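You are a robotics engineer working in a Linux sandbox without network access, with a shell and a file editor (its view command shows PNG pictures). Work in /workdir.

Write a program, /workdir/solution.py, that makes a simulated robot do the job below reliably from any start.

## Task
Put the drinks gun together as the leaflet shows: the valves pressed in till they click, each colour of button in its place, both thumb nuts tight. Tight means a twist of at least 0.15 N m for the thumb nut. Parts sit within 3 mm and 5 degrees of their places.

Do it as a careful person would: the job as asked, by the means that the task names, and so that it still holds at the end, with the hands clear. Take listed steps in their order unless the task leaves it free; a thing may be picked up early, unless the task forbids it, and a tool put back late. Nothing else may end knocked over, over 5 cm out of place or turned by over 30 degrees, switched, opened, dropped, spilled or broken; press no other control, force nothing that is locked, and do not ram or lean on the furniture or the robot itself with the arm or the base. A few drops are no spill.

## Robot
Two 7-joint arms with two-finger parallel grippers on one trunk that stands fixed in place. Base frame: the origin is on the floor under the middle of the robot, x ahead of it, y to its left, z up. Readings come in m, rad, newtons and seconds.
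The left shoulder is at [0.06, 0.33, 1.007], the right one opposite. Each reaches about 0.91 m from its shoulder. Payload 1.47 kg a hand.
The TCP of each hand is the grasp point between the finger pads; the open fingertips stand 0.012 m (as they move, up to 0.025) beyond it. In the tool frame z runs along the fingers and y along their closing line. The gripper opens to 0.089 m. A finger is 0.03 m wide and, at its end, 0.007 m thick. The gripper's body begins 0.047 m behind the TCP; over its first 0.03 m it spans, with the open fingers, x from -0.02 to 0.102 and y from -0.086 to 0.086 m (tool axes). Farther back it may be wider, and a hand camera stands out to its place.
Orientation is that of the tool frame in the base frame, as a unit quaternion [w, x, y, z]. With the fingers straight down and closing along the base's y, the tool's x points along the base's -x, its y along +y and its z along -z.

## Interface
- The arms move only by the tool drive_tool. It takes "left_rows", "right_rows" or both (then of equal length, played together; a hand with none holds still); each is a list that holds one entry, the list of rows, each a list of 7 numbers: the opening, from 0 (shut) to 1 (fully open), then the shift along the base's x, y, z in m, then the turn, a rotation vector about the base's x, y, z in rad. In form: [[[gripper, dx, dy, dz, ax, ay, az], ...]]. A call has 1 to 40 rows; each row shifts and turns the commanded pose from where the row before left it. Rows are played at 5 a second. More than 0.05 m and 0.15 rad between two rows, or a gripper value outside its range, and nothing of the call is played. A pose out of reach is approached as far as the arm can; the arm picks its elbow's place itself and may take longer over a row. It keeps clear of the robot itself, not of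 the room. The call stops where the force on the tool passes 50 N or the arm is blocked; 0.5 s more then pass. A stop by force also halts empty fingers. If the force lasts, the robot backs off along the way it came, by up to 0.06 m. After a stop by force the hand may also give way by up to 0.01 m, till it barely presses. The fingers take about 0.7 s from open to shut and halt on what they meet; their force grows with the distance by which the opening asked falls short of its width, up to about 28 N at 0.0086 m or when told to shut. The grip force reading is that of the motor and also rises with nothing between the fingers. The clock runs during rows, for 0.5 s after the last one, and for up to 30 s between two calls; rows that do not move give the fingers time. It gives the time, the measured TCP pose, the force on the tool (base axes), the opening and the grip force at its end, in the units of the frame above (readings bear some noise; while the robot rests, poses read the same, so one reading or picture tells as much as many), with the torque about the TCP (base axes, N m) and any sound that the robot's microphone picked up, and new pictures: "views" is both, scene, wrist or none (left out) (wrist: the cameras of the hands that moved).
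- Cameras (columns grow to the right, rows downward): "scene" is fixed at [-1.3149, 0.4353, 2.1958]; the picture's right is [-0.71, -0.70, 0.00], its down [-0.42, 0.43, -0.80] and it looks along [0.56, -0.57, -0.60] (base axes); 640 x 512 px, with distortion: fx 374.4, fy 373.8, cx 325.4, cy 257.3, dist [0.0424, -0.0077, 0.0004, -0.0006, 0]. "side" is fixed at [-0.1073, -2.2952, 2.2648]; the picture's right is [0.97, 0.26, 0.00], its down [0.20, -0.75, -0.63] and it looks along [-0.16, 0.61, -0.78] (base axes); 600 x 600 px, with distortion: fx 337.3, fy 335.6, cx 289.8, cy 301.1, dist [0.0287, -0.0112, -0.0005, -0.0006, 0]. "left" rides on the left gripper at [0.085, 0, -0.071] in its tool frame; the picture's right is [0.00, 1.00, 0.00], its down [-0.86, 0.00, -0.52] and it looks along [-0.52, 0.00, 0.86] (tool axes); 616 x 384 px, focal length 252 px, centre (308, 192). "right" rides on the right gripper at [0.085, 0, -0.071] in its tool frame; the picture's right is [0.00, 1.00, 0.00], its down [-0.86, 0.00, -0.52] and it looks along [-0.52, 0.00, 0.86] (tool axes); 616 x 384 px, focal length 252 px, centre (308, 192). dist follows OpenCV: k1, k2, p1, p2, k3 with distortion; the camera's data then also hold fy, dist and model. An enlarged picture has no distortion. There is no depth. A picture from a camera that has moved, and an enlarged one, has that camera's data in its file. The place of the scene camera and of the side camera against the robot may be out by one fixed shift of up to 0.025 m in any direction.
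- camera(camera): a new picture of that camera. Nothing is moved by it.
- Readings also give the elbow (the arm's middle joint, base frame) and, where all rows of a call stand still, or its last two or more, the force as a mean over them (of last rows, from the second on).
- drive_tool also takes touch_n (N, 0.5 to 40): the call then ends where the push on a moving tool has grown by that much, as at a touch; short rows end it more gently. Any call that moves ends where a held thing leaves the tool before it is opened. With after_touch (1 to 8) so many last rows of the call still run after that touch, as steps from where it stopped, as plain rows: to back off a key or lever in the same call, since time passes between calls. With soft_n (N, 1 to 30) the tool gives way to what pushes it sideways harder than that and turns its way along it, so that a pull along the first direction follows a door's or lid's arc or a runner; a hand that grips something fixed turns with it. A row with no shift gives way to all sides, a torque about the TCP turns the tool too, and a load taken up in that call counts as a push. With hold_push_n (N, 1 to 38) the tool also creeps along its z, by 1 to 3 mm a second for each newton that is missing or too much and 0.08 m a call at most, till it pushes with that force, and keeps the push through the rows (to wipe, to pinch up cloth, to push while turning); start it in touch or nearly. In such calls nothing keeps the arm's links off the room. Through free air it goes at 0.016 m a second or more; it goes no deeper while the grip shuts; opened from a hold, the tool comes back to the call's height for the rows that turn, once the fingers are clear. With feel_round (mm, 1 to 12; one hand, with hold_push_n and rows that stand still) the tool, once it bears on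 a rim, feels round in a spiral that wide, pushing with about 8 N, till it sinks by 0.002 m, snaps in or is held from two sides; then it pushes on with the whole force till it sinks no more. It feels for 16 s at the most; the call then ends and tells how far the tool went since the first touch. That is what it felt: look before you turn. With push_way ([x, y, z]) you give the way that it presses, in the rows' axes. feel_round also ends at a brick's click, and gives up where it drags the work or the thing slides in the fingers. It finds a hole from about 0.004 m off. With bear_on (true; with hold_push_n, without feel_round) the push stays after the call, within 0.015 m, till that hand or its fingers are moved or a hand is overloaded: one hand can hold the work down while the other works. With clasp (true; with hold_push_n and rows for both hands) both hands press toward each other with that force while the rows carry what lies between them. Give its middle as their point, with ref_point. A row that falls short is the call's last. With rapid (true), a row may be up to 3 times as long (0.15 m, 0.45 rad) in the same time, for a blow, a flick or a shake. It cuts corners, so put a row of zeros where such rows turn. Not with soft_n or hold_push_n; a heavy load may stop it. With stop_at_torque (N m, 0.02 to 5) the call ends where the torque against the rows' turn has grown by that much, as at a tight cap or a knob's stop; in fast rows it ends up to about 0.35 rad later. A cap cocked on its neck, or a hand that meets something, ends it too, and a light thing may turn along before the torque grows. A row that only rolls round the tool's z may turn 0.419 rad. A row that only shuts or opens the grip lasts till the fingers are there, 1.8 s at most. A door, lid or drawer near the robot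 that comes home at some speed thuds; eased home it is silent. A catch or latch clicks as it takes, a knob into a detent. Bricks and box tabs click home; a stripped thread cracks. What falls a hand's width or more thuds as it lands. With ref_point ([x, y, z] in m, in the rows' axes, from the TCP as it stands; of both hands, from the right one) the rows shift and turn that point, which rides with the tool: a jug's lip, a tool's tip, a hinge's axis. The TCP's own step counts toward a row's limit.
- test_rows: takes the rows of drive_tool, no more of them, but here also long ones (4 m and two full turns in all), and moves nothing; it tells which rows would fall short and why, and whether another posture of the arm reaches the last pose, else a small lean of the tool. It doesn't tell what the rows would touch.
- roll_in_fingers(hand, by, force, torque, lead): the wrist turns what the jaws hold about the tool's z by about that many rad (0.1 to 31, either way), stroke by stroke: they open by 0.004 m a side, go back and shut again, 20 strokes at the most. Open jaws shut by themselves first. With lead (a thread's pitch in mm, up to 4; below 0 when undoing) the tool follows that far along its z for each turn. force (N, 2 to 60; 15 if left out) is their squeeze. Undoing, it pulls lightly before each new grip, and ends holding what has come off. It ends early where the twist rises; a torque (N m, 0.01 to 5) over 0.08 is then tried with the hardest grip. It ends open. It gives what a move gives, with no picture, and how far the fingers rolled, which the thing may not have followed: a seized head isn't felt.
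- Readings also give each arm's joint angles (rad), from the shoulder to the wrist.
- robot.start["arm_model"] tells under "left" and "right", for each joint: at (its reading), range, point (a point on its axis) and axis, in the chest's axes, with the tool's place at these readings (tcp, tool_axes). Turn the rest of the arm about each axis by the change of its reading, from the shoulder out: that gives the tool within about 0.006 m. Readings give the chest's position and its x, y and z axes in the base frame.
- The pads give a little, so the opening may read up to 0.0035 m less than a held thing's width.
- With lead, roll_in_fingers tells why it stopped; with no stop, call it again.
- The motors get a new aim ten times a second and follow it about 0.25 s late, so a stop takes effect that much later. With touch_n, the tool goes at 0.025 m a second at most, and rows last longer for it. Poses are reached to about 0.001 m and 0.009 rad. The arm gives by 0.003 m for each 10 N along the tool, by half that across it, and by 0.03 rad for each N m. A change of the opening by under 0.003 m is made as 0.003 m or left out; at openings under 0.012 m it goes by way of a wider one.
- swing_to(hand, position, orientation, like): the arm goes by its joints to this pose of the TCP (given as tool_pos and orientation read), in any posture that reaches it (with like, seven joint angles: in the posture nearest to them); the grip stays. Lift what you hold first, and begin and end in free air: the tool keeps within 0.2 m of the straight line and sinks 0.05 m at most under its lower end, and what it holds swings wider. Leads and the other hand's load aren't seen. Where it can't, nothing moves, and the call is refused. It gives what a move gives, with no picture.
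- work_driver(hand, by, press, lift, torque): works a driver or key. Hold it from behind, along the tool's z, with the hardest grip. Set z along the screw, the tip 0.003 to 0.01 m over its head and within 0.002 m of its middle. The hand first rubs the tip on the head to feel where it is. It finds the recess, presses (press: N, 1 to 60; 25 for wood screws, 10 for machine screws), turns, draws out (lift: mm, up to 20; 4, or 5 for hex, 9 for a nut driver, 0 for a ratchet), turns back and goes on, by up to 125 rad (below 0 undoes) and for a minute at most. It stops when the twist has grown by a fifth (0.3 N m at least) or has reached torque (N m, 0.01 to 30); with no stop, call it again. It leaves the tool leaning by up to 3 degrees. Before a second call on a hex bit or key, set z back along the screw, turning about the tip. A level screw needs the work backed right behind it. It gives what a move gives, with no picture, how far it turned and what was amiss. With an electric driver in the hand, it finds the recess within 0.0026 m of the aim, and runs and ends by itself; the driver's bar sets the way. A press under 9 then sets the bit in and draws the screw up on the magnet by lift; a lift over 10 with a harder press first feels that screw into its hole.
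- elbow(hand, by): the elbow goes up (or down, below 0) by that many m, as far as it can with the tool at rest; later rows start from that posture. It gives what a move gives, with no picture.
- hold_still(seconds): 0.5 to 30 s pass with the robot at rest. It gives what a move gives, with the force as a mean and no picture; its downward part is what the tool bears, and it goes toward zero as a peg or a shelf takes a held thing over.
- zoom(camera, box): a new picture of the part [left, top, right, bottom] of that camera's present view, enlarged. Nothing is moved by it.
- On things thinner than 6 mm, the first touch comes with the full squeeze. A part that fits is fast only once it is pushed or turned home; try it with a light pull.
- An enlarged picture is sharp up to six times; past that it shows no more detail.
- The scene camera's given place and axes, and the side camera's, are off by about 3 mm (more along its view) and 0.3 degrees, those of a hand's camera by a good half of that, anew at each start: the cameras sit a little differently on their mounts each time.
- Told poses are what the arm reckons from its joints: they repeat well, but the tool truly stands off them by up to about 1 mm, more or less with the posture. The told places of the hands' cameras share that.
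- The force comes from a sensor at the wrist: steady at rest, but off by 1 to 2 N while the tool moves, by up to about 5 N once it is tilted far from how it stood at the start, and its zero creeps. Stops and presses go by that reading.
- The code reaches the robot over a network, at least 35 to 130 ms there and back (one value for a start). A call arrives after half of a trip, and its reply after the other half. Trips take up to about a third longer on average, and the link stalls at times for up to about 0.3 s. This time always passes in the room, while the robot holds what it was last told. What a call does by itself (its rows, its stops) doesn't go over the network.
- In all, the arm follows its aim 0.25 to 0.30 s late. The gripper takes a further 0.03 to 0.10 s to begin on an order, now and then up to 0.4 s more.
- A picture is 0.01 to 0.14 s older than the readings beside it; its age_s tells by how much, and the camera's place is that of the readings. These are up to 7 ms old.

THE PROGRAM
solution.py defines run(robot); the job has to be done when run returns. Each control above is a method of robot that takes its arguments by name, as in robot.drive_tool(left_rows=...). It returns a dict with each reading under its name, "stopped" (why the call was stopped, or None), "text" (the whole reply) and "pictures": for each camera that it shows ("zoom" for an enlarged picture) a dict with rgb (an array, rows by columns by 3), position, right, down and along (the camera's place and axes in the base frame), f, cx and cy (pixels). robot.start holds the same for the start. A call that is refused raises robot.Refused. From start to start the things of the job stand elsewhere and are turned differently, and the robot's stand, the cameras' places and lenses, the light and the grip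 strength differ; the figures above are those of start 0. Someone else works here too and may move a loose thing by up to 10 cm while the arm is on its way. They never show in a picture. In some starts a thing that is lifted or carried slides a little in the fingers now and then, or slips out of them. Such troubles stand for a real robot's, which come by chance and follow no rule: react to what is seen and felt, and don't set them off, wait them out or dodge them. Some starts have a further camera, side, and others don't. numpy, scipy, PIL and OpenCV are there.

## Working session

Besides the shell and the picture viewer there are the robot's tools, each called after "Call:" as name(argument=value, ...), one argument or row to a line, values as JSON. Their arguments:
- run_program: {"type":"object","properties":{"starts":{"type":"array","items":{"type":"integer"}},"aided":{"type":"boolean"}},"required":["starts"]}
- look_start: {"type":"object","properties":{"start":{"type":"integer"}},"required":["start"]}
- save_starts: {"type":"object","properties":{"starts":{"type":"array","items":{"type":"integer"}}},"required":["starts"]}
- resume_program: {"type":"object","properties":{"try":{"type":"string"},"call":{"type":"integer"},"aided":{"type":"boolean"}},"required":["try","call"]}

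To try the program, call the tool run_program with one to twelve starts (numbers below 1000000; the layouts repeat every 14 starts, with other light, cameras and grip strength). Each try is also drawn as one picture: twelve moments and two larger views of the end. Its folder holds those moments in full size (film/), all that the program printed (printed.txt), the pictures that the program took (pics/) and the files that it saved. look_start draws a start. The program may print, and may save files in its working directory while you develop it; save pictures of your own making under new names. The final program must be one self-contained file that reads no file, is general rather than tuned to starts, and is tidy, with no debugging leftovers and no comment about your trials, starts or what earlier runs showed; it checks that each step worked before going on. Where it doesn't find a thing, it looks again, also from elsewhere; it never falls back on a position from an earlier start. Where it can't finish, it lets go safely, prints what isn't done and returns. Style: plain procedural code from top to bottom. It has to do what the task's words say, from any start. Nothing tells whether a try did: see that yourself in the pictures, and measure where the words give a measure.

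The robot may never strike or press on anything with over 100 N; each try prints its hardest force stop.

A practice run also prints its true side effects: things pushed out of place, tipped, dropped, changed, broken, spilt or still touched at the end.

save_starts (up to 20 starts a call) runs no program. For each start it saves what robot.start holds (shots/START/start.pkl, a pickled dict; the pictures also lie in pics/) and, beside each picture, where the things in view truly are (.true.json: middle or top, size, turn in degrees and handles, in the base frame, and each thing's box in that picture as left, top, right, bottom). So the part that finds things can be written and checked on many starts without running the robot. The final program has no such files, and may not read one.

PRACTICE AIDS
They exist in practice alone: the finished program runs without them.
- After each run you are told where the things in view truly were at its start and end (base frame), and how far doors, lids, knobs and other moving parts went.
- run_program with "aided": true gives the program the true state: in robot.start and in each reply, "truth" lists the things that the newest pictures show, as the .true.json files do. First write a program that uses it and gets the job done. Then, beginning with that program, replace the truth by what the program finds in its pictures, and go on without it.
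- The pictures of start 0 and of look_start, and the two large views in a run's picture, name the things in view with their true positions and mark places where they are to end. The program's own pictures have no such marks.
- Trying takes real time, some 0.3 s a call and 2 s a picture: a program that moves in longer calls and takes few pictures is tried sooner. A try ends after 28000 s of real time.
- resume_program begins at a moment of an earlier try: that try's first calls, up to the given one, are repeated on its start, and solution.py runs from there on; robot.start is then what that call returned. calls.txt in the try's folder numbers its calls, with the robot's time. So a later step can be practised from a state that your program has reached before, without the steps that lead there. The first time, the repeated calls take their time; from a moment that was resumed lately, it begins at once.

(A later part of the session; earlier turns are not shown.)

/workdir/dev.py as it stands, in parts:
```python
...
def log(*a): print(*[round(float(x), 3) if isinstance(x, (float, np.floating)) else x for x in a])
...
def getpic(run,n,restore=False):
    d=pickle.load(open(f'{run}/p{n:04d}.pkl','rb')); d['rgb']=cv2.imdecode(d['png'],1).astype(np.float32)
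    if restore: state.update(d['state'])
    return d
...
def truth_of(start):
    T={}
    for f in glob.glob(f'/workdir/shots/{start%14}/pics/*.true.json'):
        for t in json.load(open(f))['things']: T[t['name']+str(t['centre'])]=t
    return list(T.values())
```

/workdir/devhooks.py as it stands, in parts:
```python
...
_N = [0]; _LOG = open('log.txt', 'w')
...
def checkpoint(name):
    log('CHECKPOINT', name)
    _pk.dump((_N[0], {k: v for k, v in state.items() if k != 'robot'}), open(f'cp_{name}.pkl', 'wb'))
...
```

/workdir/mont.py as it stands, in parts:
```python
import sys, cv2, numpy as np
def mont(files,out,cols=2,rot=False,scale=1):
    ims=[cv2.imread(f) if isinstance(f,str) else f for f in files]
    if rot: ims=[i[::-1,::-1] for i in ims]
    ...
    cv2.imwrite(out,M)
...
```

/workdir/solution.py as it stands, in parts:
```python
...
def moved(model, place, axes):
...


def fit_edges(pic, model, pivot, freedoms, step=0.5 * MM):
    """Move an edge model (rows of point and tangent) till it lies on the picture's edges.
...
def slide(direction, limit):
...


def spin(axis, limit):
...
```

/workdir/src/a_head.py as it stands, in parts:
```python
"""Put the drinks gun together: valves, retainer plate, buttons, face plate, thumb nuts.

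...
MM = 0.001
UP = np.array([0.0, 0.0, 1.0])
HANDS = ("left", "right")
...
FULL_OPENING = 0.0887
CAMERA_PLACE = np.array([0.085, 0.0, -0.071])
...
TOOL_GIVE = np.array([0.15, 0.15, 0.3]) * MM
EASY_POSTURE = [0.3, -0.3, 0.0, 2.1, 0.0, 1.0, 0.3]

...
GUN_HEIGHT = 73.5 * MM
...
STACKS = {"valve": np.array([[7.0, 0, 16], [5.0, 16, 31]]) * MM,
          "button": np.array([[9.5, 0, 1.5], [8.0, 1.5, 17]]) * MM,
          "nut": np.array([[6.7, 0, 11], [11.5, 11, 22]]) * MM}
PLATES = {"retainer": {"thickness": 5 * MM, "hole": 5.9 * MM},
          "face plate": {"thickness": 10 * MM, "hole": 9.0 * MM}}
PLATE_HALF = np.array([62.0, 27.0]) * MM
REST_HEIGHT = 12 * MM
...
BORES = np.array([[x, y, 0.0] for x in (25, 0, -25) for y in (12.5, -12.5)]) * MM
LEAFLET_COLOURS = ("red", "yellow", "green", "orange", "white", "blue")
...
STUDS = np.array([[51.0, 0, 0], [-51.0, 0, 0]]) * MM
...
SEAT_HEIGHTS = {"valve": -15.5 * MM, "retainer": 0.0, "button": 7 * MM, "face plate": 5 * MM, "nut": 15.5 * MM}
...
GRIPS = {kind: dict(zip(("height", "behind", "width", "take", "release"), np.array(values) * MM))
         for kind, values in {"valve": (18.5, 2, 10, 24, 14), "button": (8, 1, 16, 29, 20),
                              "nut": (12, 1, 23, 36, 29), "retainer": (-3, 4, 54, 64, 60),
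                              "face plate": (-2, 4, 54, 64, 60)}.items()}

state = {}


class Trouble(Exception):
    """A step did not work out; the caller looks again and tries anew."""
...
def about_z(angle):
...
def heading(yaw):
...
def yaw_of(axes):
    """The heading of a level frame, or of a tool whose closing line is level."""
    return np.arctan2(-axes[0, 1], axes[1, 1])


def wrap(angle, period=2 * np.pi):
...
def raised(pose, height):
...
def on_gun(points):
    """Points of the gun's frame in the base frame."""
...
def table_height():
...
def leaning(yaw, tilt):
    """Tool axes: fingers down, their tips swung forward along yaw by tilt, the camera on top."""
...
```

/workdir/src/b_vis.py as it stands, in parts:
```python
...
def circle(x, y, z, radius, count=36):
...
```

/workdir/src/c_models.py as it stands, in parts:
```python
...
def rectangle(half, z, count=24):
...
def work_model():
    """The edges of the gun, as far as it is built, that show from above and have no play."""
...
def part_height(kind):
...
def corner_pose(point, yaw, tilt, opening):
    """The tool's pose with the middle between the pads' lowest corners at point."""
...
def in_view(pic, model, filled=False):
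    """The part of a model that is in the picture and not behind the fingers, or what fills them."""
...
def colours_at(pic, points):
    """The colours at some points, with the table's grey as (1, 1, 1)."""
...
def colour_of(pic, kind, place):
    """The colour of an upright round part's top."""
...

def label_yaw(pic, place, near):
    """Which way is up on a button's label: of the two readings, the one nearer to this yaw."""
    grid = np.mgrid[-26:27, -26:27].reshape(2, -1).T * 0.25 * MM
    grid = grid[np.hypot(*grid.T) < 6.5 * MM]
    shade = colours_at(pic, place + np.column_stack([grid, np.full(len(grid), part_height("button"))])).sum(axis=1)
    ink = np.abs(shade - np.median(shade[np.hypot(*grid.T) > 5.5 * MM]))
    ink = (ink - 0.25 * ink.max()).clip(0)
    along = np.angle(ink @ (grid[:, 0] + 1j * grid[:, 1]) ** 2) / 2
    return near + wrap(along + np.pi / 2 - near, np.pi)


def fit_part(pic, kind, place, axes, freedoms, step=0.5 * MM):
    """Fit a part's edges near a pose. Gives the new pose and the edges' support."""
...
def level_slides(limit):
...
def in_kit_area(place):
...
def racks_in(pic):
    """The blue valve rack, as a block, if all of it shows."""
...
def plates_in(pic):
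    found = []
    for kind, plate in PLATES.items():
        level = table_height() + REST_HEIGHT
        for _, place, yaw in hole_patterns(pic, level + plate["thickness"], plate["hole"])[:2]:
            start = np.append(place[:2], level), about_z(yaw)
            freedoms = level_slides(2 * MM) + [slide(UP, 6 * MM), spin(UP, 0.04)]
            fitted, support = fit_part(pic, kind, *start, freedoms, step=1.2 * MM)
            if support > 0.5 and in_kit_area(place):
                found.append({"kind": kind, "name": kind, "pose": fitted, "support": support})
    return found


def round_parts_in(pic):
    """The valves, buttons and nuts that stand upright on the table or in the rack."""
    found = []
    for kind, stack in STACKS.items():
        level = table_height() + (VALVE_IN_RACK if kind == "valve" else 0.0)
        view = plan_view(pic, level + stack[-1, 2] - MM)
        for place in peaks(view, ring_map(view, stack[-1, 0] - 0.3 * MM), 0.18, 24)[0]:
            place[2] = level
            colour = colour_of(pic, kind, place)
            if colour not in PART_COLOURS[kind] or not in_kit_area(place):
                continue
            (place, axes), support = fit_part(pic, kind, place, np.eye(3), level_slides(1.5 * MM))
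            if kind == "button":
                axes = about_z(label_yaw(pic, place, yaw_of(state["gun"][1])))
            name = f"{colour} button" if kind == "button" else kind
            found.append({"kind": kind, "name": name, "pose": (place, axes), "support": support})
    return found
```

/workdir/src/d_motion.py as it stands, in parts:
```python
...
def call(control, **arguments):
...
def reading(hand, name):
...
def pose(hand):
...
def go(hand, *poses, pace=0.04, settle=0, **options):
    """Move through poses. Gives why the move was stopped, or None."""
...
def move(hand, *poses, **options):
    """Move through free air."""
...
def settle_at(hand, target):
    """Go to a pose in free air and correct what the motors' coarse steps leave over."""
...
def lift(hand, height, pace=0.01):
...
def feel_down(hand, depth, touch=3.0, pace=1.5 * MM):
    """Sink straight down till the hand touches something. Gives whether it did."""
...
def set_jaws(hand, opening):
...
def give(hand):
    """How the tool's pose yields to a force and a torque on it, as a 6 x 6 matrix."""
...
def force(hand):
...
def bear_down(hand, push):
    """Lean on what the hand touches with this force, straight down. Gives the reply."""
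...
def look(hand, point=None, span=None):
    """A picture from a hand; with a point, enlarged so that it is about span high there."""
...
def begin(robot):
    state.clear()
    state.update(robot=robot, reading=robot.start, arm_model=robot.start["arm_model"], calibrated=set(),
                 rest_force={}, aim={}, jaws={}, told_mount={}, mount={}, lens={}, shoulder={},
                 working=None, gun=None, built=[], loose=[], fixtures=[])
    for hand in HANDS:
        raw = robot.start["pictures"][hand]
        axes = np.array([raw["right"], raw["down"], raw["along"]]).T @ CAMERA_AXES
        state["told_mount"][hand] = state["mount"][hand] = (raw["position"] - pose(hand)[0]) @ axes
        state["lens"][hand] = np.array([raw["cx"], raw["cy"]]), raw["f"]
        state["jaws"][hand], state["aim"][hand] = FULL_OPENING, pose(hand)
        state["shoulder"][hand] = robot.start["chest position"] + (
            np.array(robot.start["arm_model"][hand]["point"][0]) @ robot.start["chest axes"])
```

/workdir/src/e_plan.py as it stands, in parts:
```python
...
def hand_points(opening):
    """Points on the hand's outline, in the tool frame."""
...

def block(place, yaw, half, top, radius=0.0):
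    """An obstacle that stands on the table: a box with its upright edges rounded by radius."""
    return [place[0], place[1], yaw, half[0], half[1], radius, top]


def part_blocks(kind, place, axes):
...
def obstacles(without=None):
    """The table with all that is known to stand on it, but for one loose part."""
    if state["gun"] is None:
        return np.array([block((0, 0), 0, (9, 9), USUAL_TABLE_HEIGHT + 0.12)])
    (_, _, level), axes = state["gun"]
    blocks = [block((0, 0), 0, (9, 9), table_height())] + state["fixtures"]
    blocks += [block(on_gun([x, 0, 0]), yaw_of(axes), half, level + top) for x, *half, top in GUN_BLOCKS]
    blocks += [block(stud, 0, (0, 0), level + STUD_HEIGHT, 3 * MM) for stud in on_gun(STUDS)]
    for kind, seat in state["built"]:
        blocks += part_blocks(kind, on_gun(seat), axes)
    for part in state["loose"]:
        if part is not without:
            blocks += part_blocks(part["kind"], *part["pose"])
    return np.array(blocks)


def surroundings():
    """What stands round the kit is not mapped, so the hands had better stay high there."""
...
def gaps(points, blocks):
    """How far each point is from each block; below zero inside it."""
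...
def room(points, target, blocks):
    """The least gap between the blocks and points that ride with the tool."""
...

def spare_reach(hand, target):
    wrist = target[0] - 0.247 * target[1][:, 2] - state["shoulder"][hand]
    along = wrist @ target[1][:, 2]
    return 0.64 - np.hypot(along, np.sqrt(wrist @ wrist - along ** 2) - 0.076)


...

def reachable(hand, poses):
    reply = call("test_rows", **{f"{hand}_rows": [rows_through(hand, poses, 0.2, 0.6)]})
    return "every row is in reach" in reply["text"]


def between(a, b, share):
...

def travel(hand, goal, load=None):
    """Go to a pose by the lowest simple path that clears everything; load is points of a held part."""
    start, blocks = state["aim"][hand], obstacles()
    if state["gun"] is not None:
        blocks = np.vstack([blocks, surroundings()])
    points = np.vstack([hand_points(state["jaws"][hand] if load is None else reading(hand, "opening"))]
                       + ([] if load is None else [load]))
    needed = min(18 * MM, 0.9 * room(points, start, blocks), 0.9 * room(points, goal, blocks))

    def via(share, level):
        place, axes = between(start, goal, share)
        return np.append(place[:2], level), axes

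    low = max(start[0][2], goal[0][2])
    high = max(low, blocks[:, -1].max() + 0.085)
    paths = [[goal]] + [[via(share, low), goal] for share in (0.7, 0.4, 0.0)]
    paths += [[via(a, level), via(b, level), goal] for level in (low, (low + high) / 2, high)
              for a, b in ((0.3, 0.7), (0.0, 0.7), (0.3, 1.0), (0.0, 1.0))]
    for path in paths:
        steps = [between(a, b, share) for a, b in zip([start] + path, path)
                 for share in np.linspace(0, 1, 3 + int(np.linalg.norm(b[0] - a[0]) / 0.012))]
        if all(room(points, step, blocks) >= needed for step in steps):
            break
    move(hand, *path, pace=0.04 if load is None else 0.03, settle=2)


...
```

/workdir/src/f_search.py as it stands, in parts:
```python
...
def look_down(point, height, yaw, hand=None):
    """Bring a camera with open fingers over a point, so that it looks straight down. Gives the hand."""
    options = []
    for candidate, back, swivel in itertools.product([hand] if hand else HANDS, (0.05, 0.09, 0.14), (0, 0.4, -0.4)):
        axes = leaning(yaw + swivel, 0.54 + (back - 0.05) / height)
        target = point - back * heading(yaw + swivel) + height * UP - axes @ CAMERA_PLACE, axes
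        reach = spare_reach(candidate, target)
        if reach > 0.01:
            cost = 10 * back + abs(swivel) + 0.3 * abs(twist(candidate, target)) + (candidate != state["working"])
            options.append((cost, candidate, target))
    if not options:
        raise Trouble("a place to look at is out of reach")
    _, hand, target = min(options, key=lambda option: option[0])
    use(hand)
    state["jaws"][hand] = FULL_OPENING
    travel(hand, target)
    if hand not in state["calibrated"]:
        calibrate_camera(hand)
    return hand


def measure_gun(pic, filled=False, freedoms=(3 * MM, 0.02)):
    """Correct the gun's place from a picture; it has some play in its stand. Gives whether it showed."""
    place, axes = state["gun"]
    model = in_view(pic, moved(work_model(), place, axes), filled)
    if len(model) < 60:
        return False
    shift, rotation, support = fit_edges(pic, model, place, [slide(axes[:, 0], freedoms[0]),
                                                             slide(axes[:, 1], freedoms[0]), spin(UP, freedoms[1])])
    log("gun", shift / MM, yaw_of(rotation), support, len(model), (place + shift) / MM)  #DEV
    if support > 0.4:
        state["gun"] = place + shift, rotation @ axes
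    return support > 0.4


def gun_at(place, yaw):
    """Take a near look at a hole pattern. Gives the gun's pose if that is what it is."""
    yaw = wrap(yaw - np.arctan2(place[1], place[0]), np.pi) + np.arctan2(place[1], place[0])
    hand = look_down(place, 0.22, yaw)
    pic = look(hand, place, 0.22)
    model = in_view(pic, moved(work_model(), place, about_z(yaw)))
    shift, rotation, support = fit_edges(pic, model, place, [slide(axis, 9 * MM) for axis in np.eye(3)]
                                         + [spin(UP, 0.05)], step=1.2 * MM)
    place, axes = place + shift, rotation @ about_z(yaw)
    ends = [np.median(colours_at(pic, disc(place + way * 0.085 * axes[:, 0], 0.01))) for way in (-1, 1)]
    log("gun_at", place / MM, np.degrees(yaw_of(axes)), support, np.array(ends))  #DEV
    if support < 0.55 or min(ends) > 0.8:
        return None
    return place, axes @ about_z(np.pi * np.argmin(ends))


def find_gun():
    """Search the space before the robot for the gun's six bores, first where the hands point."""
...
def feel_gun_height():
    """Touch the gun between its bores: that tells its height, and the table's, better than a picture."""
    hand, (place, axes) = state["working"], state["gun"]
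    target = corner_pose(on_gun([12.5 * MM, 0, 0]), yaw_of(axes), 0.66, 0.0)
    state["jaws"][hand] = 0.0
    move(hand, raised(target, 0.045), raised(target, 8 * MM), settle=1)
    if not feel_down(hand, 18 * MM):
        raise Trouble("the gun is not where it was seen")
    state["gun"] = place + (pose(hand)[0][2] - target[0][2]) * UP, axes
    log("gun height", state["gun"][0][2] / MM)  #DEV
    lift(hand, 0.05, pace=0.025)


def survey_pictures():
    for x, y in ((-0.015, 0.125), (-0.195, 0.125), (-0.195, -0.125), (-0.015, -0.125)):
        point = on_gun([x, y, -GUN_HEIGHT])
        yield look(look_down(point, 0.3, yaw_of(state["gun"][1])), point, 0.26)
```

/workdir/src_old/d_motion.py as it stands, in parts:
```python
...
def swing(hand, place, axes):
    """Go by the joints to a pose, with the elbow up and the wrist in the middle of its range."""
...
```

```bash
cd /workdir && python3 - <<'E'
s=open('src/c_models.py').read()
s=s.replace('''def label_yaw(''','''def evenness(pic, kind, place):
    """The share of the rim of an upright round part's top that is of one colour."""
    radius, _, top = STACKS[kind][-1]
    rim = colours_at(pic, circle(*(place + top * UP), radius - 1.3 * MM, 40)[:, :3])
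    usual = np.median(rim, axis=0)
    return np.mean(np.linalg.norm(rim - usual, axis=1) < 0.22 * np.linalg.norm(usual))


def label_yaw(''')
open('src/c_models.py','w').write(s)
E
cat > t8.py <<'E'
from dev import *
import time
for s,ns in ((14,(12,14,16,18)),(15,(12,14,16,18)),(16,(12,14,16,18)),(17,(12,14,16,18)),(18,(12,14,16,18)),(27,(12,))):
    T=truth_of(s); good={}; bad=[]; t0=time.time()
    for n in ns:
        p=getpic(f'runs/020_start{s}',n,True)
        for f in round_parts_in(p):
            pl=f['pose'][0]; m=[t for t in T if np.hypot(*(pl[:2]-t['centre'][:2]))<0.005 and f['name'].split()[0] in t['name']]
            ev=evenness(p,f['kind'],pl)
            if m:
                t=m[0]
                good.setdefault(f['name'][:2]+str(T.index(t)),[]).append(f"{f['support']:.2f}/{ev:.1f}"[1:])
            elif f['support']>0.42 and ev>0.55: bad.append(f"{f['name'][:3]}@{n}({pl[0]*1000:.0f},{pl[1]*1000:.0f}){f['support']:.2f}/{ev:.2f}")
    print(s,len(good),' '.join(k+':'+','.join(v) for k,v in good.items())); print('    ',' '.join(bad))
E
python3 t8.py
```

```text
14 14 wh4:.66/1.0,.66/0.9,.69/1.0,.65/1.0 nu14:.73/0.9 va13:.70/1.0 va12:.72/1.0 va11:.70/1.0 va9:.76/1.0 va8:.71/1.0 va10:.73/1.0 re0:.69/0.9,.75/1.0 ye1:.78/1.0 or3:.72/1.0,.70/0.9 bl5:.71/1.0 gr2:.65/0.8,.68/0.8 nu15:.74/0.9
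     whi@14(545,110)0.76/0.85 whi@14(557,151)0.73/0.75 whi@14(586,97)0.70/0.62 whi@14(599,138)0.68/0.57 nut@16(512,-126)0.53/0.70 ora@18(764,-116)0.58/0.70 yel@18(714,-187)0.42/1.00 nut@18(675,-185)0.52/0.60
15 14 nu14:.74/0.8 va11:.76/1.0 va12:.77/1.0 va13:.75/1.0 va8:.77/1.0 va10:.77/1.0 va9:.79/1.0 ye1:.80/1.0 wh4:.71/1.0,.63/0.7 or3:.75/1.0,.38/0.5 bl5:.74/1.0 gr2:.70/0.9 re0:.75/1.0 nu15:.77/1.0
     yel@12(795,99)0.44/1.00 val@14(515,7)0.42/0.72 whi@14(538,145)0.77/0.68 whi@14(581,140)0.73/0.65 whi@14(576,97)0.73/0.57 val@16(616,-91)0.45/0.88 nut@16(526,-105)0.59/0.65 nut@16(528,-111)0.57/0.62 yel@18(786,-161)0.43/1.00
16 14 nu14:.74/0.8 va11:.70/1.0 va12:.74/1.0 va13:.71/1.0 va8:.72/0.8 va9:.77/1.0 va10:.74/1.0 gr2:.62/0.9,.67/0.9,.33/0.6 ye1:.74/1.0 wh4:.70/1.0,.67/1.0 or3:.78/1.0 re0:.73/1.0,.74/0.9 bl5:.76/1.0 nu15:.73/1.0
     whi@14(568,130)0.74/0.57 val@16(632,-106)0.44/1.00 nut@16(551,-76)0.59/0.65 nut@16(564,-189)0.60/0.60 yel@18(816,-188)0.44/0.80 nut@18(817,-131)0.47/0.68 nut@18(817,-99)0.46/0.72
17 14 va10:.75/1.0,.71/1.0 va13:.79/1.0 va11:.67/1.0,.62/0.5 va9:.73/1.0,.69/1.0 va8:.69/1.0,.67/1.0 va12:.69/1.0,.62/0.0 wh4:.44/0.7,.44/0.7,.67/0.8,.66/1.0 nu14:.76/0.7 re0:.77/0.8,.78/1.0 ye1:.80/1.0 or3:.80/1.0 bl5:.76/1.0 gr2:.68/0.8,.72/1.0 nu15:.81/0.9
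     val@12(688,-33)0.43/1.00 whi@12(671,157)0.77/0.93 whi@12(628,155)0.75/0.72 nut@16(548,-116)0.62/0.65 nut@16(509,-143)0.60/0.78 val@18(677,-43)0.44/0.97 yel@18(698,-180)0.48/1.00
18 14 va12:.73/1.0,.71/1.0 va13:.75/1.0,.69/1.0 va11:.70/1.0,.69/0.9 wh4:.60/0.5,.72/1.0,.65/1.0 nu14:.77/0.8 va10:.72/1.0 va9:.69/1.0 va8:.68/1.0 or3:.81/1.0 ye1:.76/1.0 bl5:.69/0.9,.69/0.7 re0:.75/0.6,.79/0.9 gr2:.65/1.0 nu15:.76/1.0
     whi@12(635,176)0.73/0.70 whi@12(639,133)0.75/0.72 whi@14(598,173)0.70/0.60 blu@14(642,224)0.48/0.60 nut@16(525,-85)0.61/0.68 ora@18(811,-108)0.43/0.60 yel@18(775,-197)0.43/1.00 nut@18(802,-81)0.47/0.70
27 2 va13:.36/0.3 nu14:.75/0.8
     yel@12(295,672)0.43/1.00
```

```bash
cd /workdir && python3 - <<'E'
s=open('src/c_models.py').read()
s=s.replace('''            if kind == "button":
                axes =''','''            if support < 0.53 or evenness(pic, kind, place) < 0.6:
                continue
            if kind == "button":
                axes =''')
s=s.replace('''            if support > 0.5 and in_kit_area(place):''','''            if support > 0.6 and in_kit_area(place):''')
open('src/c_models.py','w').write(s)

s=open('src/a_head.py').read()
s=s.replace('''EASY_POSTURE = [0.3, -0.3, 0.0, 2.1, 0.0, 1.0, 0.3]''','''EASY_POSTURE = np.array([0.0, -0.3, 0.0, 2.1, 0.0, 1.0, 0.0])''')
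s=s.replace('''
state = {}
''','''
# How each part goes in, as heights over its seat: where it first meets the gun, how far down the
# fingers take it, where it counts as far enough in, and the pushes (N) that it may need on the way.
ENTRIES = {kind: dict(zip(("rim", "deepest", "enough"), np.array(heights) * MM), pushes=pushes)
           for kind, heights, pushes in (("valve", (15.5, 7, 12.5), (8, 13, 17, 20)),
                                         ("retainer", (25, 4, 7), (2, 4)),
                                         ("button", (8.5, 0, 4), (7, 12, 17)),
                                         ("face plate", (20, 0, 3), (3, 5)),
                                         ("nut", (9.5, 5.8, 7.5), (3, 6)))}
NUT_STROKE = 0.8

state = {}
''',1)
open('src/a_head.py','w').write(s)

s=open('src/d_motion.py').read()
s=s.replace('''working=None, gun=None, built=[], loose=[], fixtures=[])''','''working=None, held=None, gun=None, seen_from=None, built=[], loose=[], fixtures={})''')
open('src/d_motion.py','w').write(s)

s=open('src/e_plan.py').read()
s=s.replace('''+ state["fixtures"]''','''+ sum(state["fixtures"].values(), [])''')
a=s.index("def spare_reach"); b=s.index("def reachable")
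s=s[:a]+'''def bearing(hand, place):
    offset = place - state["shoulder"][hand]
    return np.arctan2(offset[1], offset[0])


def reach_cost(hand, target):
    """How awkward a pose is for an arm: stretched, folded or twisted. Infinite if out of reach."""
    wrist = target[0] - 0.247 * target[1][:, 2] - state["shoulder"][hand]
    along = wrist @ target[1][:, 2]
    distance = np.hypot(along, np.sqrt(wrist @ wrist - along ** 2) - 0.076)
    twist = wrap(yaw_of(target[1]) - bearing(hand, target[0]))
    if not 0.13 < distance < 0.637 or abs(twist) > 1.6:
        return np.inf
    return max(0, (distance - 0.61) / 0.02, (0.2 - distance) / 0.03) ** 2 + 0.7 * twist ** 2


def pose_cost(hand, target, points, blocks):
    """How awkward it is to come straight down to a pose; infinite if it can't be done."""
    cost = max(reach_cost(hand, target), reach_cost(hand, raised(target, 0.05)))
    gap = room(points, target, blocks) if np.isfinite(cost) else 0.0
    if gap < 0.2 * MM:
        return np.inf
    outside = np.clip(-room(points, target, surroundings()) / (3 * MM), 0, 8)
    return cost + max(0, 2.5 - gap / (2 * MM)) ** 2 + outside


'''+s[b:]
a=s.index("def travel")
s=s[:a]+'''def swing(hand, target):
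    """Go by the joints to a pose, with the elbow up and the wrist in the middle of its range."""
    like = EASY_POSTURE.copy()
    like[0] = bearing(hand, target[0]) * state["arm_model"][hand]["axis"][0][2]
    call("swing_to", hand=hand, position=[float(v) for v in target[0]], like=[float(v) for v in like],
         orientation=[float(v) for v in np.roll(Rotation.from_matrix(target[1]).as_quat(), 1)])
    state["aim"][hand] = pose(hand)


def travel(hand, goal):
    """Go to a pose by the lowest simple path on which the hand and its load clear everything."""
    start, blocks, held = state["aim"][hand], obstacles(), state["held"]
    if state["gun"] is not None:
        blocks = np.vstack([blocks, surroundings()])
    points = hand_points(state["jaws"][hand])
    if held:
        points = np.vstack([hand_points(GRIPS[held["kind"]]["width"]), load_points()])
    needed = min(18 * MM, 0.9 * room(points, start, blocks), 0.9 * room(points, goal, blocks))

    def via(share, level):
        place, axes = between(start, goal, share)
        return np.append(place[:2], level), axes

    low = max(start[0][2], goal[0][2])
    high = max(low, blocks[:, -1].max() + 0.085)
    paths = [[goal]] + [[via(share, low), goal] for share in (0.7, 0.4, 0.0)]
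    paths += [[via(a, level), via(b, level), goal] for level in (low, (low + high) / 2, high)
              for a, b in ((0.3, 0.7), (0.0, 0.7), (0.3, 1.0), (0.0, 1.0))]
    for path in paths:
        steps = [between(a, b, share) for a, b in zip([start] + path, path)
                 for share in np.linspace(0, 1, 3 + int(np.linalg.norm(b[0] - a[0]) / 0.012))]
        if all(room(points, step, blocks) >= needed for step in steps):
            break
    if not reachable(hand, path):
        go(hand, via(0.0, high + 0.04))
        swing(hand, via(1.0, high + 0.04))
        path = [goal]
    move(hand, *path, pace=0.03 if held else 0.04, settle=2)


def park(hand):
    """Take a hand up and back beside the trunk."""
    state["jaws"][hand] = FULL_OPENING
    shoulder, (place, axes) = state["shoulder"][hand], state["aim"][hand]
    if place[2] < shoulder[2] - 0.05:
        go(hand, (np.append(place[:2], shoulder[2] - 0.05), axes))
    swing(hand, (shoulder + [0.3, 0.15 * shoulder[1], 0.03], leaning(0, 0.5)))


def use(hand):
    """One hand works at a time; the other one waits out of its way."""
    if state["working"] not in (None, hand):
        park(state["working"])
    state["working"] = hand
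'''
s=s.replace('''def block(''','''def load_points():
    """Points on the held part's outline, in the tool frame."""
    kind, (place, axes) = state["held"]["kind"], state["held"]["in_hand"]
    if kind in PLATES:
        outline = np.vstack([rectangle(PLATE_HALF * share, 0.0) for share in (1.0, 0.6, 0.2)])
    else:
        outline = np.vstack([circle(0, 0, z, radius, 16) for radius, *ends in STACKS[kind] for z in ends])
    return moved(outline, place, axes)[:, :3]


def block(''',1)
open('src/e_plan.py','w').write(s)

s=open('src/f_search.py').read()
a=s.index("    options = []"); b=s.index("    use(hand)")
s=s[:a]+'''    options = []
    for candidate, back, swivel, higher in itertools.product([hand] if hand else HANDS, (0.05, 0.09, 0.14),
                                                             (0, 0.4, -0.4), (0, 0.04, 0.08)):
        axes = leaning(yaw + swivel, 0.54 + (back - 0.05) / height)
        target = point - back * heading(yaw + swivel) + (height + higher) * UP - axes @ CAMERA_PLACE, axes
        cost = 30 * back + 5 * abs(swivel) + 15 * higher + 3 * (candidate != state["working"])
        options.append((cost + reach_cost(candidate, target), candidate, target))
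    cost, hand, target = min(options, key=lambda option: option[0])
    if not np.isfinite(cost):
        raise Trouble("a place to look at is out of reach")
'''+s[b:]
a=s.index("def measure_gun"); b=s.index("def gun_at")
s=s[:a]+s[b:]
s=s.replace('''(pose(hand)[0][2] - target[0][2]) * UP''','''(pose(hand)[0][2] - target[0][2] - 0.4 * MM) * UP''')
a=s.index("def survey_pictures")
s=s[:a]+'''def inspect_gun(hand, yaw):
    """Measure the gun's place anew, for it has some play in its stand. Gives the picture."""
    place, axes = state["gun"]
    look_down(place + 0.025 * heading(yaw), 0.19, yaw, hand)
    pic = look(hand, place, 0.15)
    shift, rotation, support = fit_edges(pic, in_view(pic, moved(work_model(), place, axes)), place,
                                         level_slides(4 * MM) + [spin(UP, 0.02)])
    log("gun", shift / MM, yaw_of(rotation), support, (place + shift) / MM)  #DEV
    if support > 0.4:
        state["gun"], state["seen_from"] = (place + shift, rotation @ axes), (hand, yaw)
    return pic


def note_part(part):
    """Add a part to the list of loose ones, unless it is something already known, seen once more."""
    kind, (place, axes) = part["kind"], part["pose"]
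    fixtures, state["fixtures"] = state["fixtures"], {}
    taken = gaps(place[None], obstacles()[1:]).min() < 4 * MM
    state["fixtures"] = fixtures
    if taken:
        return
    if kind in PLATES:
        place[2] = table_height() + REST_HEIGHT
        fixtures.setdefault(kind, [block(place + axes @ [x, 0, 0], yaw_of(axes), half, place[2]) for x, half in
                                   ((0.038, (0.005, 0.039)), (-0.038, (0.005, 0.039)), (0, (0.038, 0.005)))])
    elif kind == "valve" and "rack" in fixtures and gaps(place[None], np.array(fixtures["rack"])).min() > 0:
        place[2] = table_height()
    state["loose"].append(part)


def survey():
    """Look over the table on both sides of the gun and note anew all the loose parts."""
    found, racks = [], []
    for x, y in ((-0.015, -0.125), (-0.195, -0.125), (-0.195, 0.125), (-0.015, 0.125)):
        point = on_gun([x, y, -GUN_HEIGHT])
        pic = look(look_down(point, 0.3, yaw_of(state["gun"][1])), point, 0.26)
        found += plates_in(pic) + round_parts_in(pic)
        racks += racks_in(pic)
    if racks:
        state["fixtures"]["rack"] = [max(racks, key=lambda rack: rack[3] * rack[4])]
    state["loose"] = []
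    order = [*PLATES, *STACKS]
    for part in sorted(found, key=lambda part: (order.index(part["kind"]), -part["support"])):
        note_part(part)
    log("loose", *[f"{p['name'][:6]}{np.round(p['pose'][0] / MM)}{p['support']:.2f}" for p in state["loose"]])  #DEV
'''
open('src/f_search.py','w').write(s)
E
cat > src/g_handle.py <<'E'


# ---------------------------------------------------------------- taking and placing

def grip_pose(kind, place, yaw, tilt, shift=0.0):
    """The tool's pose for holding an upright part whose foot is at place."""
    grip = GRIPS[kind]
    corner = place + grip["height"] * UP + (shift - grip["behind"]) * heading(yaw)
    return corner_pose(corner, yaw, tilt, grip["width"])


def plans_for(part, seats, hand):
    """The ways for a hand to take a part and to put it on one of the seats, each with its cost."""
    kind, (place, axes), blocks = part["kind"], part["pose"], obstacles(part)
    taking, leaving = hand_points(GRIPS[kind]["take"]), hand_points(GRIPS[kind]["release"])
    turns = np.radians((0, 180) if kind in PLATES else np.arange(-180, 180, 15))
    gun_yaw = yaw_of(state["gun"][1])
    for tilt, shift in itertools.product((0.45, 0.55, 0.65, 0.75), (0, -0.01, 0.01) if kind in PLATES else (0,)):
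        base = ((tilt - 0.65) / 0.14) ** 2 + 250 * abs(shift) + 4 * (hand != state["working"])
        picks = [grip_pose(kind, place, yaw_of(axes) + angle, tilt, shift) for angle in turns]
        pick_costs = [pose_cost(hand, pick, taking, blocks) for pick in picks]
        for seat, end_turn in itertools.product(seats, turns):
            foot = on_gun(seat) + ENTRIES[kind]["deepest"] * UP
            end = grip_pose(kind, foot, gun_yaw + end_turn, tilt, shift)
            end_cost = pose_cost(hand, end, leaving, blocks)
            if kind == "nut":
                end_cost += reach_cost(hand, grip_pose(kind, foot, gun_yaw + end_turn - NUT_STROKE, tilt))
            for pick, pick_cost, pick_turn in zip(picks, pick_costs, turns):
                askew_label = kind == "button" and pick_turn != end_turn
                cost = base + pick_cost + end_cost + 5 * askew_label + 0.2 * abs(pick_turn - end_turn)
                if np.isfinite(cost):
                    yield {"cost": cost, "hand": hand, "seat": seat, "tilt": tilt, "shift": shift,
                           "pick": pick, "end": end, "straight": kind in PLATES or pick_turn == end_turn}


def best_plan(part, seats):
    plans = sorted((plan for hand in HANDS for plan in plans_for(part, seats, hand)), key=lambda plan: plan["cost"])
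    if not plans:
        raise Trouble("no hand has the room and the reach to take it and put it in")
    hand = plans[0]["hand"]
    use(hand)
    for plan in [plan for plan in plans if plan["hand"] == hand and plan["cost"] < plans[0]["cost"] + 6][:24:3]:
        pick, end = plan["pick"], plan["end"]
        if reachable(hand, [raised(pick, 0.1), pick, raised(pick, 0.1), raised(end, 0.05), end]):
            return plan
    return plans[0]


def measure_loose(hand, part):
    """Measure an upright part from close above, where the hand now is."""
    kind, (place, axes) = part["kind"], part["pose"]
    if kind in PLATES:
        pic = look(hand, place, 0.16)
        fitted, support = fit_part(pic, kind, place, axes, level_slides(6 * MM) + [spin(UP, 0.06)], step=0.8 * MM)
    else:
        pic = look(hand, place + 0.02 * UP, 0.055)
        fitted, support = fit_part(pic, kind, place, axes, level_slides(9 * MM))
    log("measure", part["name"], (fitted[0] - place) / MM, fitted[0] / MM, support)  #DEV
    if support < (0.55 if kind in PLATES else 0.4):
        raise Trouble("it is no longer where it was seen")
    if kind == "button":
        if not part["name"].startswith(colour_of(pic, kind, fitted[0])):
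            raise Trouble("another button stands where it was seen")
        fitted = fitted[0], about_z(label_yaw(pic, fitted[0], yaw_of(axes)))
    part["pose"] = fitted


def grasp(hand, part, target, width):
    """Come down round a part with the jaws open, shut them and lift it."""
    top = max(block[-1] for block in part_blocks(part["kind"], *part["pose"]))
    lowest = (target[0] + hand_points(width) @ target[1].T)[:, 2].min()
    move(hand, raised(target, top - lowest + 4 * MM))
    if go(hand, target, pace=3 * MM, touch_n=5):
        raise Trouble("the fingers met something on the way down")
    if abs(set_jaws(hand, 0.0) - width + MM) > 3 * MM:
        raise Trouble("the fingers did not shut on it")
    place, axes = pose(hand)
    state["loose"] = [other for other in state["loose"] if other is not part]
    state["held"] = dict(part, in_hand=((part["pose"][0] - place) @ axes, axes.T @ part["pose"][1]), width=width)
    move(hand, raised(target, 0.012), raised(target, 0.04), pace=7 * MM)


def take(part, plan):
    hand, kind = plan["hand"], part["kind"]
    state["jaws"][hand] = GRIPS[kind]["take"]
    travel(hand, raised(plan["pick"], 0.075 if kind in PLATES else 0.04))
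    yaw = yaw_of(plan["pick"][1]) - yaw_of(part["pose"][1])
    measure_loose(hand, part)
    yaw = yaw + yaw_of(part["pose"][1]) if kind in PLATES else yaw_of(plan["pick"][1])
    grasp(hand, part, grip_pose(kind, part["pose"][0], yaw, plan["tilt"], plan["shift"]), GRIPS[kind]["width"])


def holding(hand):
    held = state["held"]
    return bool(held) and state["jaws"][hand] == 0 and abs(reading(hand, "opening") - held["width"] + MM) < 4 * MM


def held_pose(hand):
    (place, axes), (offset, turned) = pose(hand), state["held"]["in_hand"]
    return place + axes @ offset, axes @ turned


def measure_held(hand):
    """See how the part now sits between the pads: it can slide along them and pitch."""
    if not holding(hand):
        raise Trouble("the part slipped out of the fingers")
    kind, (place, axes), start = state["held"]["kind"], pose(hand), held_pose(hand)
    ahead, side = heading(yaw_of(axes)), axes[:, 1]
    pic = look(hand, start[0] + part_height(kind) * UP, 0.15 if kind in PLATES else 0.05)
    if kind in PLATES:
        fitted, support = fit_part(pic, kind, *start, [slide(ahead, 8 * MM), slide(side, 0.8 * MM), slide(UP, 3 * MM),
                                                       spin(side, 0.1)], step=0.8 * MM)
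    else:
        fitted, support = fit_part(pic, kind, *start, [slide(ahead, 7 * MM), slide(side, MM)])
        pitched, better = fit_part(pic, kind, *fitted, [slide(ahead, 5 * MM), spin(side, 0.25)])
        log("  pitched", (pitched[0] - start[0]) @ ahead / MM, Rotation.from_matrix(pitched[1] @ start[1].T).as_rotvec() @ side, better)  #DEV
        if better > support + 0.04:
            fitted, support = pitched, better
    log("held", np.array([ahead, side, UP]) @ (fitted[0] - start[0]) / MM, Rotation.from_matrix(fitted[1] @ start[1].T).as_rotvec() @ side, support)  #DEV
    if support > 0.3:
        state["held"]["in_hand"] = (fitted[0] - place) @ axes, axes.T @ fitted[1]


def seat_pose(plan):
    """The tool's pose that has the held part upright on its seat."""
    offset, turned = state["held"]["in_hand"]
    up = turned[:, 2]
    axes = leaning(yaw_of(plan["end"][1]), np.arctan2(up[0], -up[2]))
    if state["held"]["kind"] != "nut" and plan["straight"]:
        askew = wrap(yaw_of(state["gun"][1]) - yaw_of(axes @ turned), np.pi)
        axes = about_z(np.clip(askew, -0.12, 0.12)) @ axes
    return on_gun(plan["seat"]) - axes @ offset, axes


def insert(plan):
    """Carry the held part to its seat and work it in; where it lands on the rim, try a little aside."""
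    hand, kind = plan["hand"], state["held"]["kind"]
    entry = ENTRIES[kind]
    hover = max(block[-1] for block in obstacles()) + 0.015 - on_gun(plan["seat"])[2]
    travel(hand, raised(seat_pose(plan), hover))
    for aside in np.array([(0, 0), (0, 0), (1.5, 0), (-1.5, 0), (0, 1.3), (0, -1.3)]) * MM:
        measure_held(hand)
        place, axes = seat_pose(plan)
        place = place + about_z(yaw_of(axes)) @ np.append(aside, 0)
        settle_at(hand, raised((place, axes), entry["rim"] + 5 * MM))
        touched = feel_down(hand, entry["rim"] + 5 * MM - entry["deepest"] + (kind != "retainer") * 2.5 * MM)
        left = pose(hand)[0][2] - place[2]
        log("left", touched, (pose(hand)[0] - place) / MM)  #DEV
        for push in entry["pushes"]:
            if left < entry["deepest"] + 1.2 * MM or (push > 8 and left > entry["rim"] - 1.2 * MM):
                break
            bear_down(hand, push)
            left = pose(hand)[0][2] - place[2]
            log("left", push, (pose(hand)[0] - place) / MM)  #DEV
        if force(hand)[2] > 2.5:
            bear_down(hand, 0)
        if left < entry["enough"] and holding(hand):
            return
        move(hand, raised(pose(hand), entry["rim"] + 8 * MM - left), pace=6 * MM, settle=1)
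    raise Trouble("it would not go into its place")


def release(hand):
    set_jaws(hand, GRIPS[state["held"]["kind"]]["release"])
    state["held"] = None


def set_down(hand, target):
    """Lower the held part to a pose of the tool till it touches, let it go and rise."""
    travel(hand, raised(target, 0.04))
    move(hand, raised(target, 6 * MM), pace=0.02)
    feel_down(hand, 12 * MM, touch=2.5)
    opening = state["held"]["width"] + 9 * MM
    state["held"] = None
    set_jaws(hand, opening)
    lift(hand, 0.045)


def clear_spot(hand, tilt):
    """The tool's pose, at this tilt, for setting the held round part down on a free spot of the table."""
    blocks, options = obstacles(), []
    points = np.vstack([hand_points(state["held"]["width"] + 9 * MM), load_points()])
    for x, y in itertools.product(np.arange(-0.22, 0.05, 0.025), np.arange(-0.2, 0.23, 0.025)):
        spot = on_gun([x, y, -GUN_HEIGHT])
        space = gaps(spot[None], blocks[1:]).min()
        for swivel in (0, 0.5, -0.5) if space > 0.022 else ():
            axes = leaning(bearing(hand, spot) + swivel, tilt)
            place = spot - axes @ state["held"]["in_hand"][0]
            place[2] = spot[2] - (points @ axes.T)[:, 2].min()
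            cost = pose_cost(hand, (place, axes), points, blocks[1:]) + max(0, 5 - space / 0.01) ** 2
            options.append((cost + 6 * np.linalg.norm(place - pose(hand)[0]), (place, axes)))
    cost, target = min(options, key=lambda option: option[0], default=(np.inf, None))
    if not np.isfinite(cost):
        raise Trouble("there is no free spot to set it down")
    return target


def back_off():
    """After trouble: set down what the hand still holds, where it can be taken again, and rise."""
    hand, held = state["working"], state["held"]
    if not holding(hand):
        state["held"] = None
        set_jaws(hand, min(float(reading(hand, "opening")) + 5 * MM, FULL_OPENING))
    go(hand, raised(pose(hand), 0.045), pace=0.01)
    if state["held"]:
        offset, turned = held["in_hand"]
        if held["kind"] in PLATES:
            axes = held["pose"][1] @ turned.T
            set_down(hand, (held["pose"][0] - axes @ offset, axes))
        else:
            set_down(hand, clear_spot(hand, np.arctan2(turned[0, 2], -turned[2, 2])))
E
cat > src/h_job.py <<'E'


# ---------------------------------------------------------------- the job

def feel_top(hand, point, yaw, tilt, above, below, opening=0.0):
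    """Touch a level top near point with the fingertips. Gives the pose for point and the height over it."""
    target = corner_pose(point, yaw, tilt, opening)
    state["jaws"][hand] = opening
    move(hand, raised(target, above + 6 * MM), settle=2)
    settle_at(hand, raised(target, above))
    touched = feel_down(hand, above + below)
    height = pose(hand)[0][2] - target[0][2] - 0.4 * MM
    log("top", touched, (pose(hand)[0] - target[0]) / MM)  #DEV
    if not touched:
        raise Trouble("it is not in its place")
    return target, height


def press_home(plan):
    """Press a valve that stands in its bore with the shut fingers till it clicks."""
    hand, yaw = plan["hand"], yaw_of(plan["end"][1])
    top = on_gun(plan["seat"]) + part_height("valve") * UP
    standing = pose(hand)[0][2] - plan["end"][0][2] + ENTRIES["valve"]["deepest"]
    lift(hand, 0.02)
    target, _ = feel_top(hand, top, yaw, plan["tilt"], standing + 4 * MM, 4 * MM)
    clicked = False
    for push in (14, 21, 27, 33, 38, 43):
        clicked = "snap" in str(bear_down(hand, push).get("heard"))
        log("top", push, (pose(hand)[0] - target[0]) / MM)  #DEV
        if clicked:
            break
    bear_down(hand, 3)
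    height = pose(hand)[0][2] - target[0][2]
    log("pressed", clicked, height / MM)  #DEV
    move(hand, raised(target, 0.03), pace=0.012)
    if height > (3 if clicked else 1.5) * MM:
        raise Trouble("it did not click home")


def round_the_stud(stud, start, angle):
    count = int(np.ceil(abs(angle) / 0.11))
    return [(stud + about_z(a) @ (start[0] - stud), about_z(a) @ start[1]) for a in np.linspace(0, angle, count + 1)[1:]]


def start_thread(plan):
    """Turn the nut on its stud under a light push till a light pull no longer lifts it."""
    hand, stud, start = plan["hand"], held_pose(plan["hand"])[0], pose(plan["hand"])
    for _ in range(9):
        preload = give(hand)[:3, :3] @ (-2.5 * UP)
        go(hand, *[(place + preload, axes) for place, axes in [start] + round_the_stud(stud, start, -NUT_STROKE)])
        end = round_the_stud(stud, start, -NUT_STROKE)[-1]
        go(hand, (end[0] - preload, end[1]), settle=3)
        pull = force(hand)[2]
        log("pull", pull, (pose(hand)[0] - end[0]) / MM)  #DEV
        go(hand, end)
        if pull < -1.2:
            return
        held = state["held"]
        release(hand)
        move(hand, *round_the_stud(stud, end, NUT_STROKE), settle=1)
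        set_jaws(hand, 0.0)
        state["held"] = held
        if not holding(hand):
            raise Trouble("the nut fell off its stud")
    raise Trouble("the nut did not take the thread")


def tighten(plan):
    """Spin a started nut down by stroking its rim with the pads, then turn it tight in a grip."""
    hand, tilt, first = plan["hand"], plan["tilt"], yaw_of(plan["end"][1])
    yaw, foot, opening = first - NUT_STROKE / 2, on_gun(plan["seat"]), GRIPS["nut"]["release"]

    def beside(ahead, left):
        return grip_pose("nut", foot + about_z(yaw) @ [ahead * MM, left * MM, 0], yaw, tilt)

    def spin_down(cycles):
        move(hand, beside(0, 0), pace=0.01)
        strokes = [beside(*corner) for corner in ((-9, -7), (0, -7), (9, -7), (9, 7), (0, 7), (-9, 7))]
        go(hand, beside(-9, 0), *strokes * cycles, beside(-9, 0), beside(0, 0))

    def thread_left():
        move(hand, raised(beside(0, 0), 0.022))
        _, height = feel_top(hand, foot + part_height("nut") * UP, yaw, tilt, 8 * MM, 3 * MM, opening=0.012)
        move(hand, raised(beside(0, 0), 0.022))
        set_jaws(hand, opening)
        return height

    spin_down(27)
    for _ in range(6):
        stops = 0
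        while stops < 2:
            start = grip_pose("nut", foot, first, tilt)
            move(hand, start, pace=0.01, settle=1)
            if set_jaws(hand, 0.0) < 0.018:
                raise Trouble("the nut is not on its stud")
            before = reading(hand, "moment")[2]
            stopped = go(hand, *round_the_stud(foot, start, -NUT_STROKE), stop_at_torque=0.22 + 0.06 * stops, settle=2)
            tight = "torque" in (stopped or "") or reading(hand, "moment")[2] - before > 0.2
            log("stroke", stopped, reading(hand, "moment")[2] - before, yaw_of(pose(hand)[1]) - first)  #DEV
            set_jaws(hand, opening)
            if not tight:
                break
            stops += 1
        left = thread_left()
        if stops == 2 and left < 1.5 * MM:
            return
        spin_down(int(np.clip(4 + left / (0.25 * MM), 4, 24)))
    raise Trouble("the nut did not come tight")


def check_seated(name, plan):
    """Look at the gun from above: the part has to show on its seat."""
    kind, seat = state["built"][-1]
    pic = inspect_gun(plan["hand"], yaw_of(plan["end"][1]))
    place, axes = on_gun(seat), state["gun"][1]
    freedoms = level_slides(4 * MM) + ([slide(UP, 8 * MM), spin(axes[:, 1], 0.1)] if kind in PLATES else [])
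    (found, tilted), support = fit_part(pic, kind, place, axes, freedoms, step=0.8 * MM)
    log("seated", name, (found - place) / MM, tilted[2, 0], support)  #DEV
    if support < 0.3 or np.linalg.norm((found - place)[:2]) > 2.5 * MM or found[2] - place[2] > 5 * MM:
        raise Trouble("it does not sit in its place")


def loose_part(name):
    """The best placed loose part of this name, if need be after looking over the table again."""
    for again in (False, True):
        if again:
            survey()
        parts = [part for part in state["loose"] if part["name"] == name]
        if parts:
            return min(parts, key=lambda part: np.linalg.norm(part["pose"][0] - state["shoulder"][state["working"]]))
    raise Trouble("it is nowhere to be seen")


def install(name, places):
    """Fetch a part and fit it at one of these places on the gun; after trouble, look and try again."""
    count = len(state["built"])
    for _ in range(5):
        try:
            part = loose_part(name)
            kind = part["kind"]
            seats = [place + SEAT_HEIGHTS[kind] * UP for place in places]
            plan = best_plan(part, [seat for seat in seats if not any(np.allclose(seat, s) for k, s in state["built"] if k == kind)])
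            hand, yaw = plan["hand"], yaw_of(plan["end"][1])
            log("PLAN", name, hand, "cost", plan["cost"], "tilt", plan["tilt"], "shift", plan["shift"], "yaws", yaw_of(plan["pick"][1]), yaw)  #DEV
            if state["seen_from"] is None or state["seen_from"][0] != hand or (
                    kind in PLATES and abs(wrap(state["seen_from"][1] - yaw)) > 0.3):
                inspect_gun(hand, yaw)
            take(part, plan)
            insert(plan)
            if kind == "nut":
                start_thread(plan)
            release(hand)
            state["built"].append((kind, plan["seat"]))
            if kind == "valve":
                press_home(plan)
            elif kind == "nut":
                tighten(plan)
            else:
                lift(hand, 0.03)
            check_seated(name, plan)
            checkpoint(f"b{count + 1}")  #DEV
            return
        except Trouble as trouble:
            print(f"{name}: {trouble}")
            log("TROUBLE", name, trouble)  #DEV
            del state["built"][count:]
            back_off()
            survey()
            snapshot()  #DEV
    raise Trouble("it could not be fitted")


def run(robot):
    steps = [("valve", [bore]) for bore in BORES] + [("retainer", [np.zeros(3)])]
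    steps += [(f"{colour} button", [bore]) for colour, bore in zip(LEAFLET_COLOURS, BORES)]
    steps += [("face plate", [np.zeros(3)]), ("nut", STUDS), ("nut", STUDS)]
    begin(robot)
    try:
        find_gun()
        feel_gun_height()
        survey()
        while steps:
            install(*steps[0])
            steps.pop(0)
        print("The drinks gun is put together.")
    except Trouble as trouble:
        print(f"Stopped: {trouble}. Not done: {', '.join(name for name, _ in steps)}.")
    if state["working"]:
        park(state["working"])
E
cat >> devhooks.py <<'E'
def snapshot():
    r = state['robot'].camera(camera='side' if 'side' in state['robot'].start['pictures'] else 'scene'); _N[0] += 1
    if 'truth' in r:
        log('TRUTH', *[f"{t['name'][:6]}{t['centre']}t{t['tilt']}y{t['yaw']}" for t in r['truth']])
E
python3 build.py dev; python3 -m pyflakes solution.py 2>/dev/null | head; cat > t9.py <<'E'
from dev import *
import time
def keep(p): pass
s=14; run=f'runs/020_start{s}'; found=[];racks=[]
for n in (12,14,16,18):
    p=getpic(run,n,True); found+=plates_in(p)+round_parts_in(p); racks+=racks_in(p)
state.update(fixtures={'rack':racks[:1]},loose=[],held=None,built=[])
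order=[*PLATES,*STACKS]
for part in sorted(found,key=lambda part:(order.index(part['kind']),-part['support'])): note_part(part)
print([p['name'] for p in state['loose']])
steps = [("valve", [bore]) for bore in BORES] + [("retainer", [np.zeros(3)])]+[(f"{colour} button", [bore]) for colour, bore in zip(LEAFLET_COLOURS, BORES)]+[("face plate", [np.zeros(3)]), ("nut", STUDS), ("nut", STUDS)]
for name,places in steps:
    t0=time.time(); part=loose_part(name); kind=part['kind']
    seats=[pl+SEAT_HEIGHTS[kind]*UP for pl in places]; seats=[seat for seat in seats if not any(np.allclose(seat, s) for k, s in state["built"] if k == kind)]
    plans=sorted((pl for h in HANDS for pl in plans_for(part,seats,h)),key=lambda p:p['cost']); pl=plans[0]
    log(name,pl['hand'],pl['cost'],pl['tilt'],pl['shift'],yaw_of(pl['pick'][1]),yaw_of(pl['end'][1]),pl['seat']*1000,len(plans),time.time()-t0, room(hand_points(GRIPS[kind]['release']),pl['end'],obstacles(part))*1000, room(hand_points(GRIPS[kind]['take']),pl['pick'],obstacles(part))*1000)
    state['working']=pl['hand']; state['loose']=[p for p in state['loose'] if p is not part]; state['built'].append((kind,pl['seat']))
E
python3 t9.py
```

```text
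['retainer', 'face plate', 'valve', 'valve', 'valve', 'valve', 'valve', 'valve', 'yellow button', 'red button', 'orange button', 'blue button', 'white button', 'green button', 'nut', 'nut']Traceback (most recent call last):
  File "/workdir/t9.py", line 15, in <module>
    plans=sorted((pl for h in HANDS for pl in plans_for(part,seats,h)),key=lambda p:p['cost']); pl=plans[0]
                                                                                                   ~~~~~^^^
IndexError: list index out of range
```

```bash
cd /workdir && python3 - <<'E'
s=open('src/a_head.py').read()
s=s.replace('''    """The heading of a level frame, or of a tool whose closing line is level."""
    return np.arctan2(-axes[0, 1], axes[1, 1])''','''    return np.arctan2(axes[1, 0], axes[0, 0])''')
open('src/a_head.py','w').write(s)
E
python3 t9.py
```

```text
['retainer', 'face plate', 'valve', 'valve', 'valve', 'valve', 'valve', 'valve', 'yellow button', 'red button', 'orange button', 'blue button', 'white button', 'green button', 'nut', 'nut']
valve left 0.03 0.65 0 -0.262 -0.259 [ 25.   12.5 -15.5] 545 0.131 4.742 10.459
valve left 0.164 0.65 0 -0.524 -0.783 [ 25.  -12.5 -15.5] 530 0.136 5.374 10.459
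valve left 0.015 0.65 0 -0.524 -0.521 [  0.   12.5 -15.5] 720 0.145 6.909 10.459
valve left 0.19 0.65 0 -0.524 -0.783 [  0.  -12.5 -15.5] 629 0.144 4.809 10.459
valve left 0.025 0.65 0 -0.262 -0.259 [-25.   12.5 -15.5] 820 0.149 4.941 10.459
valve left 0.146 0.65 0 -0.524 -0.783 [-25.  -12.5 -15.5] 734 0.148 4.809 10.459
retainer left 1.45 0.65 0 0.059 0.002 [0. 0. 0.] 12 0.038 2.766 10.61
red button left 1.793 0.75 0 0.153 0.526 [25.  12.5  7. ] 362 0.138 4.943 8.204
yellow button left 0.299 0.65 0 -0.614 -1.045 [ 25.  -12.5   7. ] 195 0.139 4.837 8.222
green button left 0.736 0.65 0 -0.104 -0.259 [ 0.  12.5  7. ] 350 0.142 3.618 8.222
orange button left 4.173 0.75 0 -0.535 -0.783 [  0.  -12.5   7. ] 19 0.133 1.227 8.073
white button left 6.979 0.65 0 0.726 -0.259 [-25.   12.5   7. ] 163 0.152 3.618 4.931
blue button left 4.282 0.75 0 -0.29 -0.783 [-25.  -12.5   7. ] 36 0.147 1.227 8.204
face plate right 14.228 0.45 0.01 -0.375 0.002 [0. 0. 5.] 1 0.041 3.0 1.448
nut right 0.348 0.65 0 0.262 0.788 [-51.    0.   15.5] 472 0.184 10.246 12.555
nut right 1.158 0.75 0 0.0 0.788 [51.   0.  15.5] 68 0.116 9.65 5.574
```

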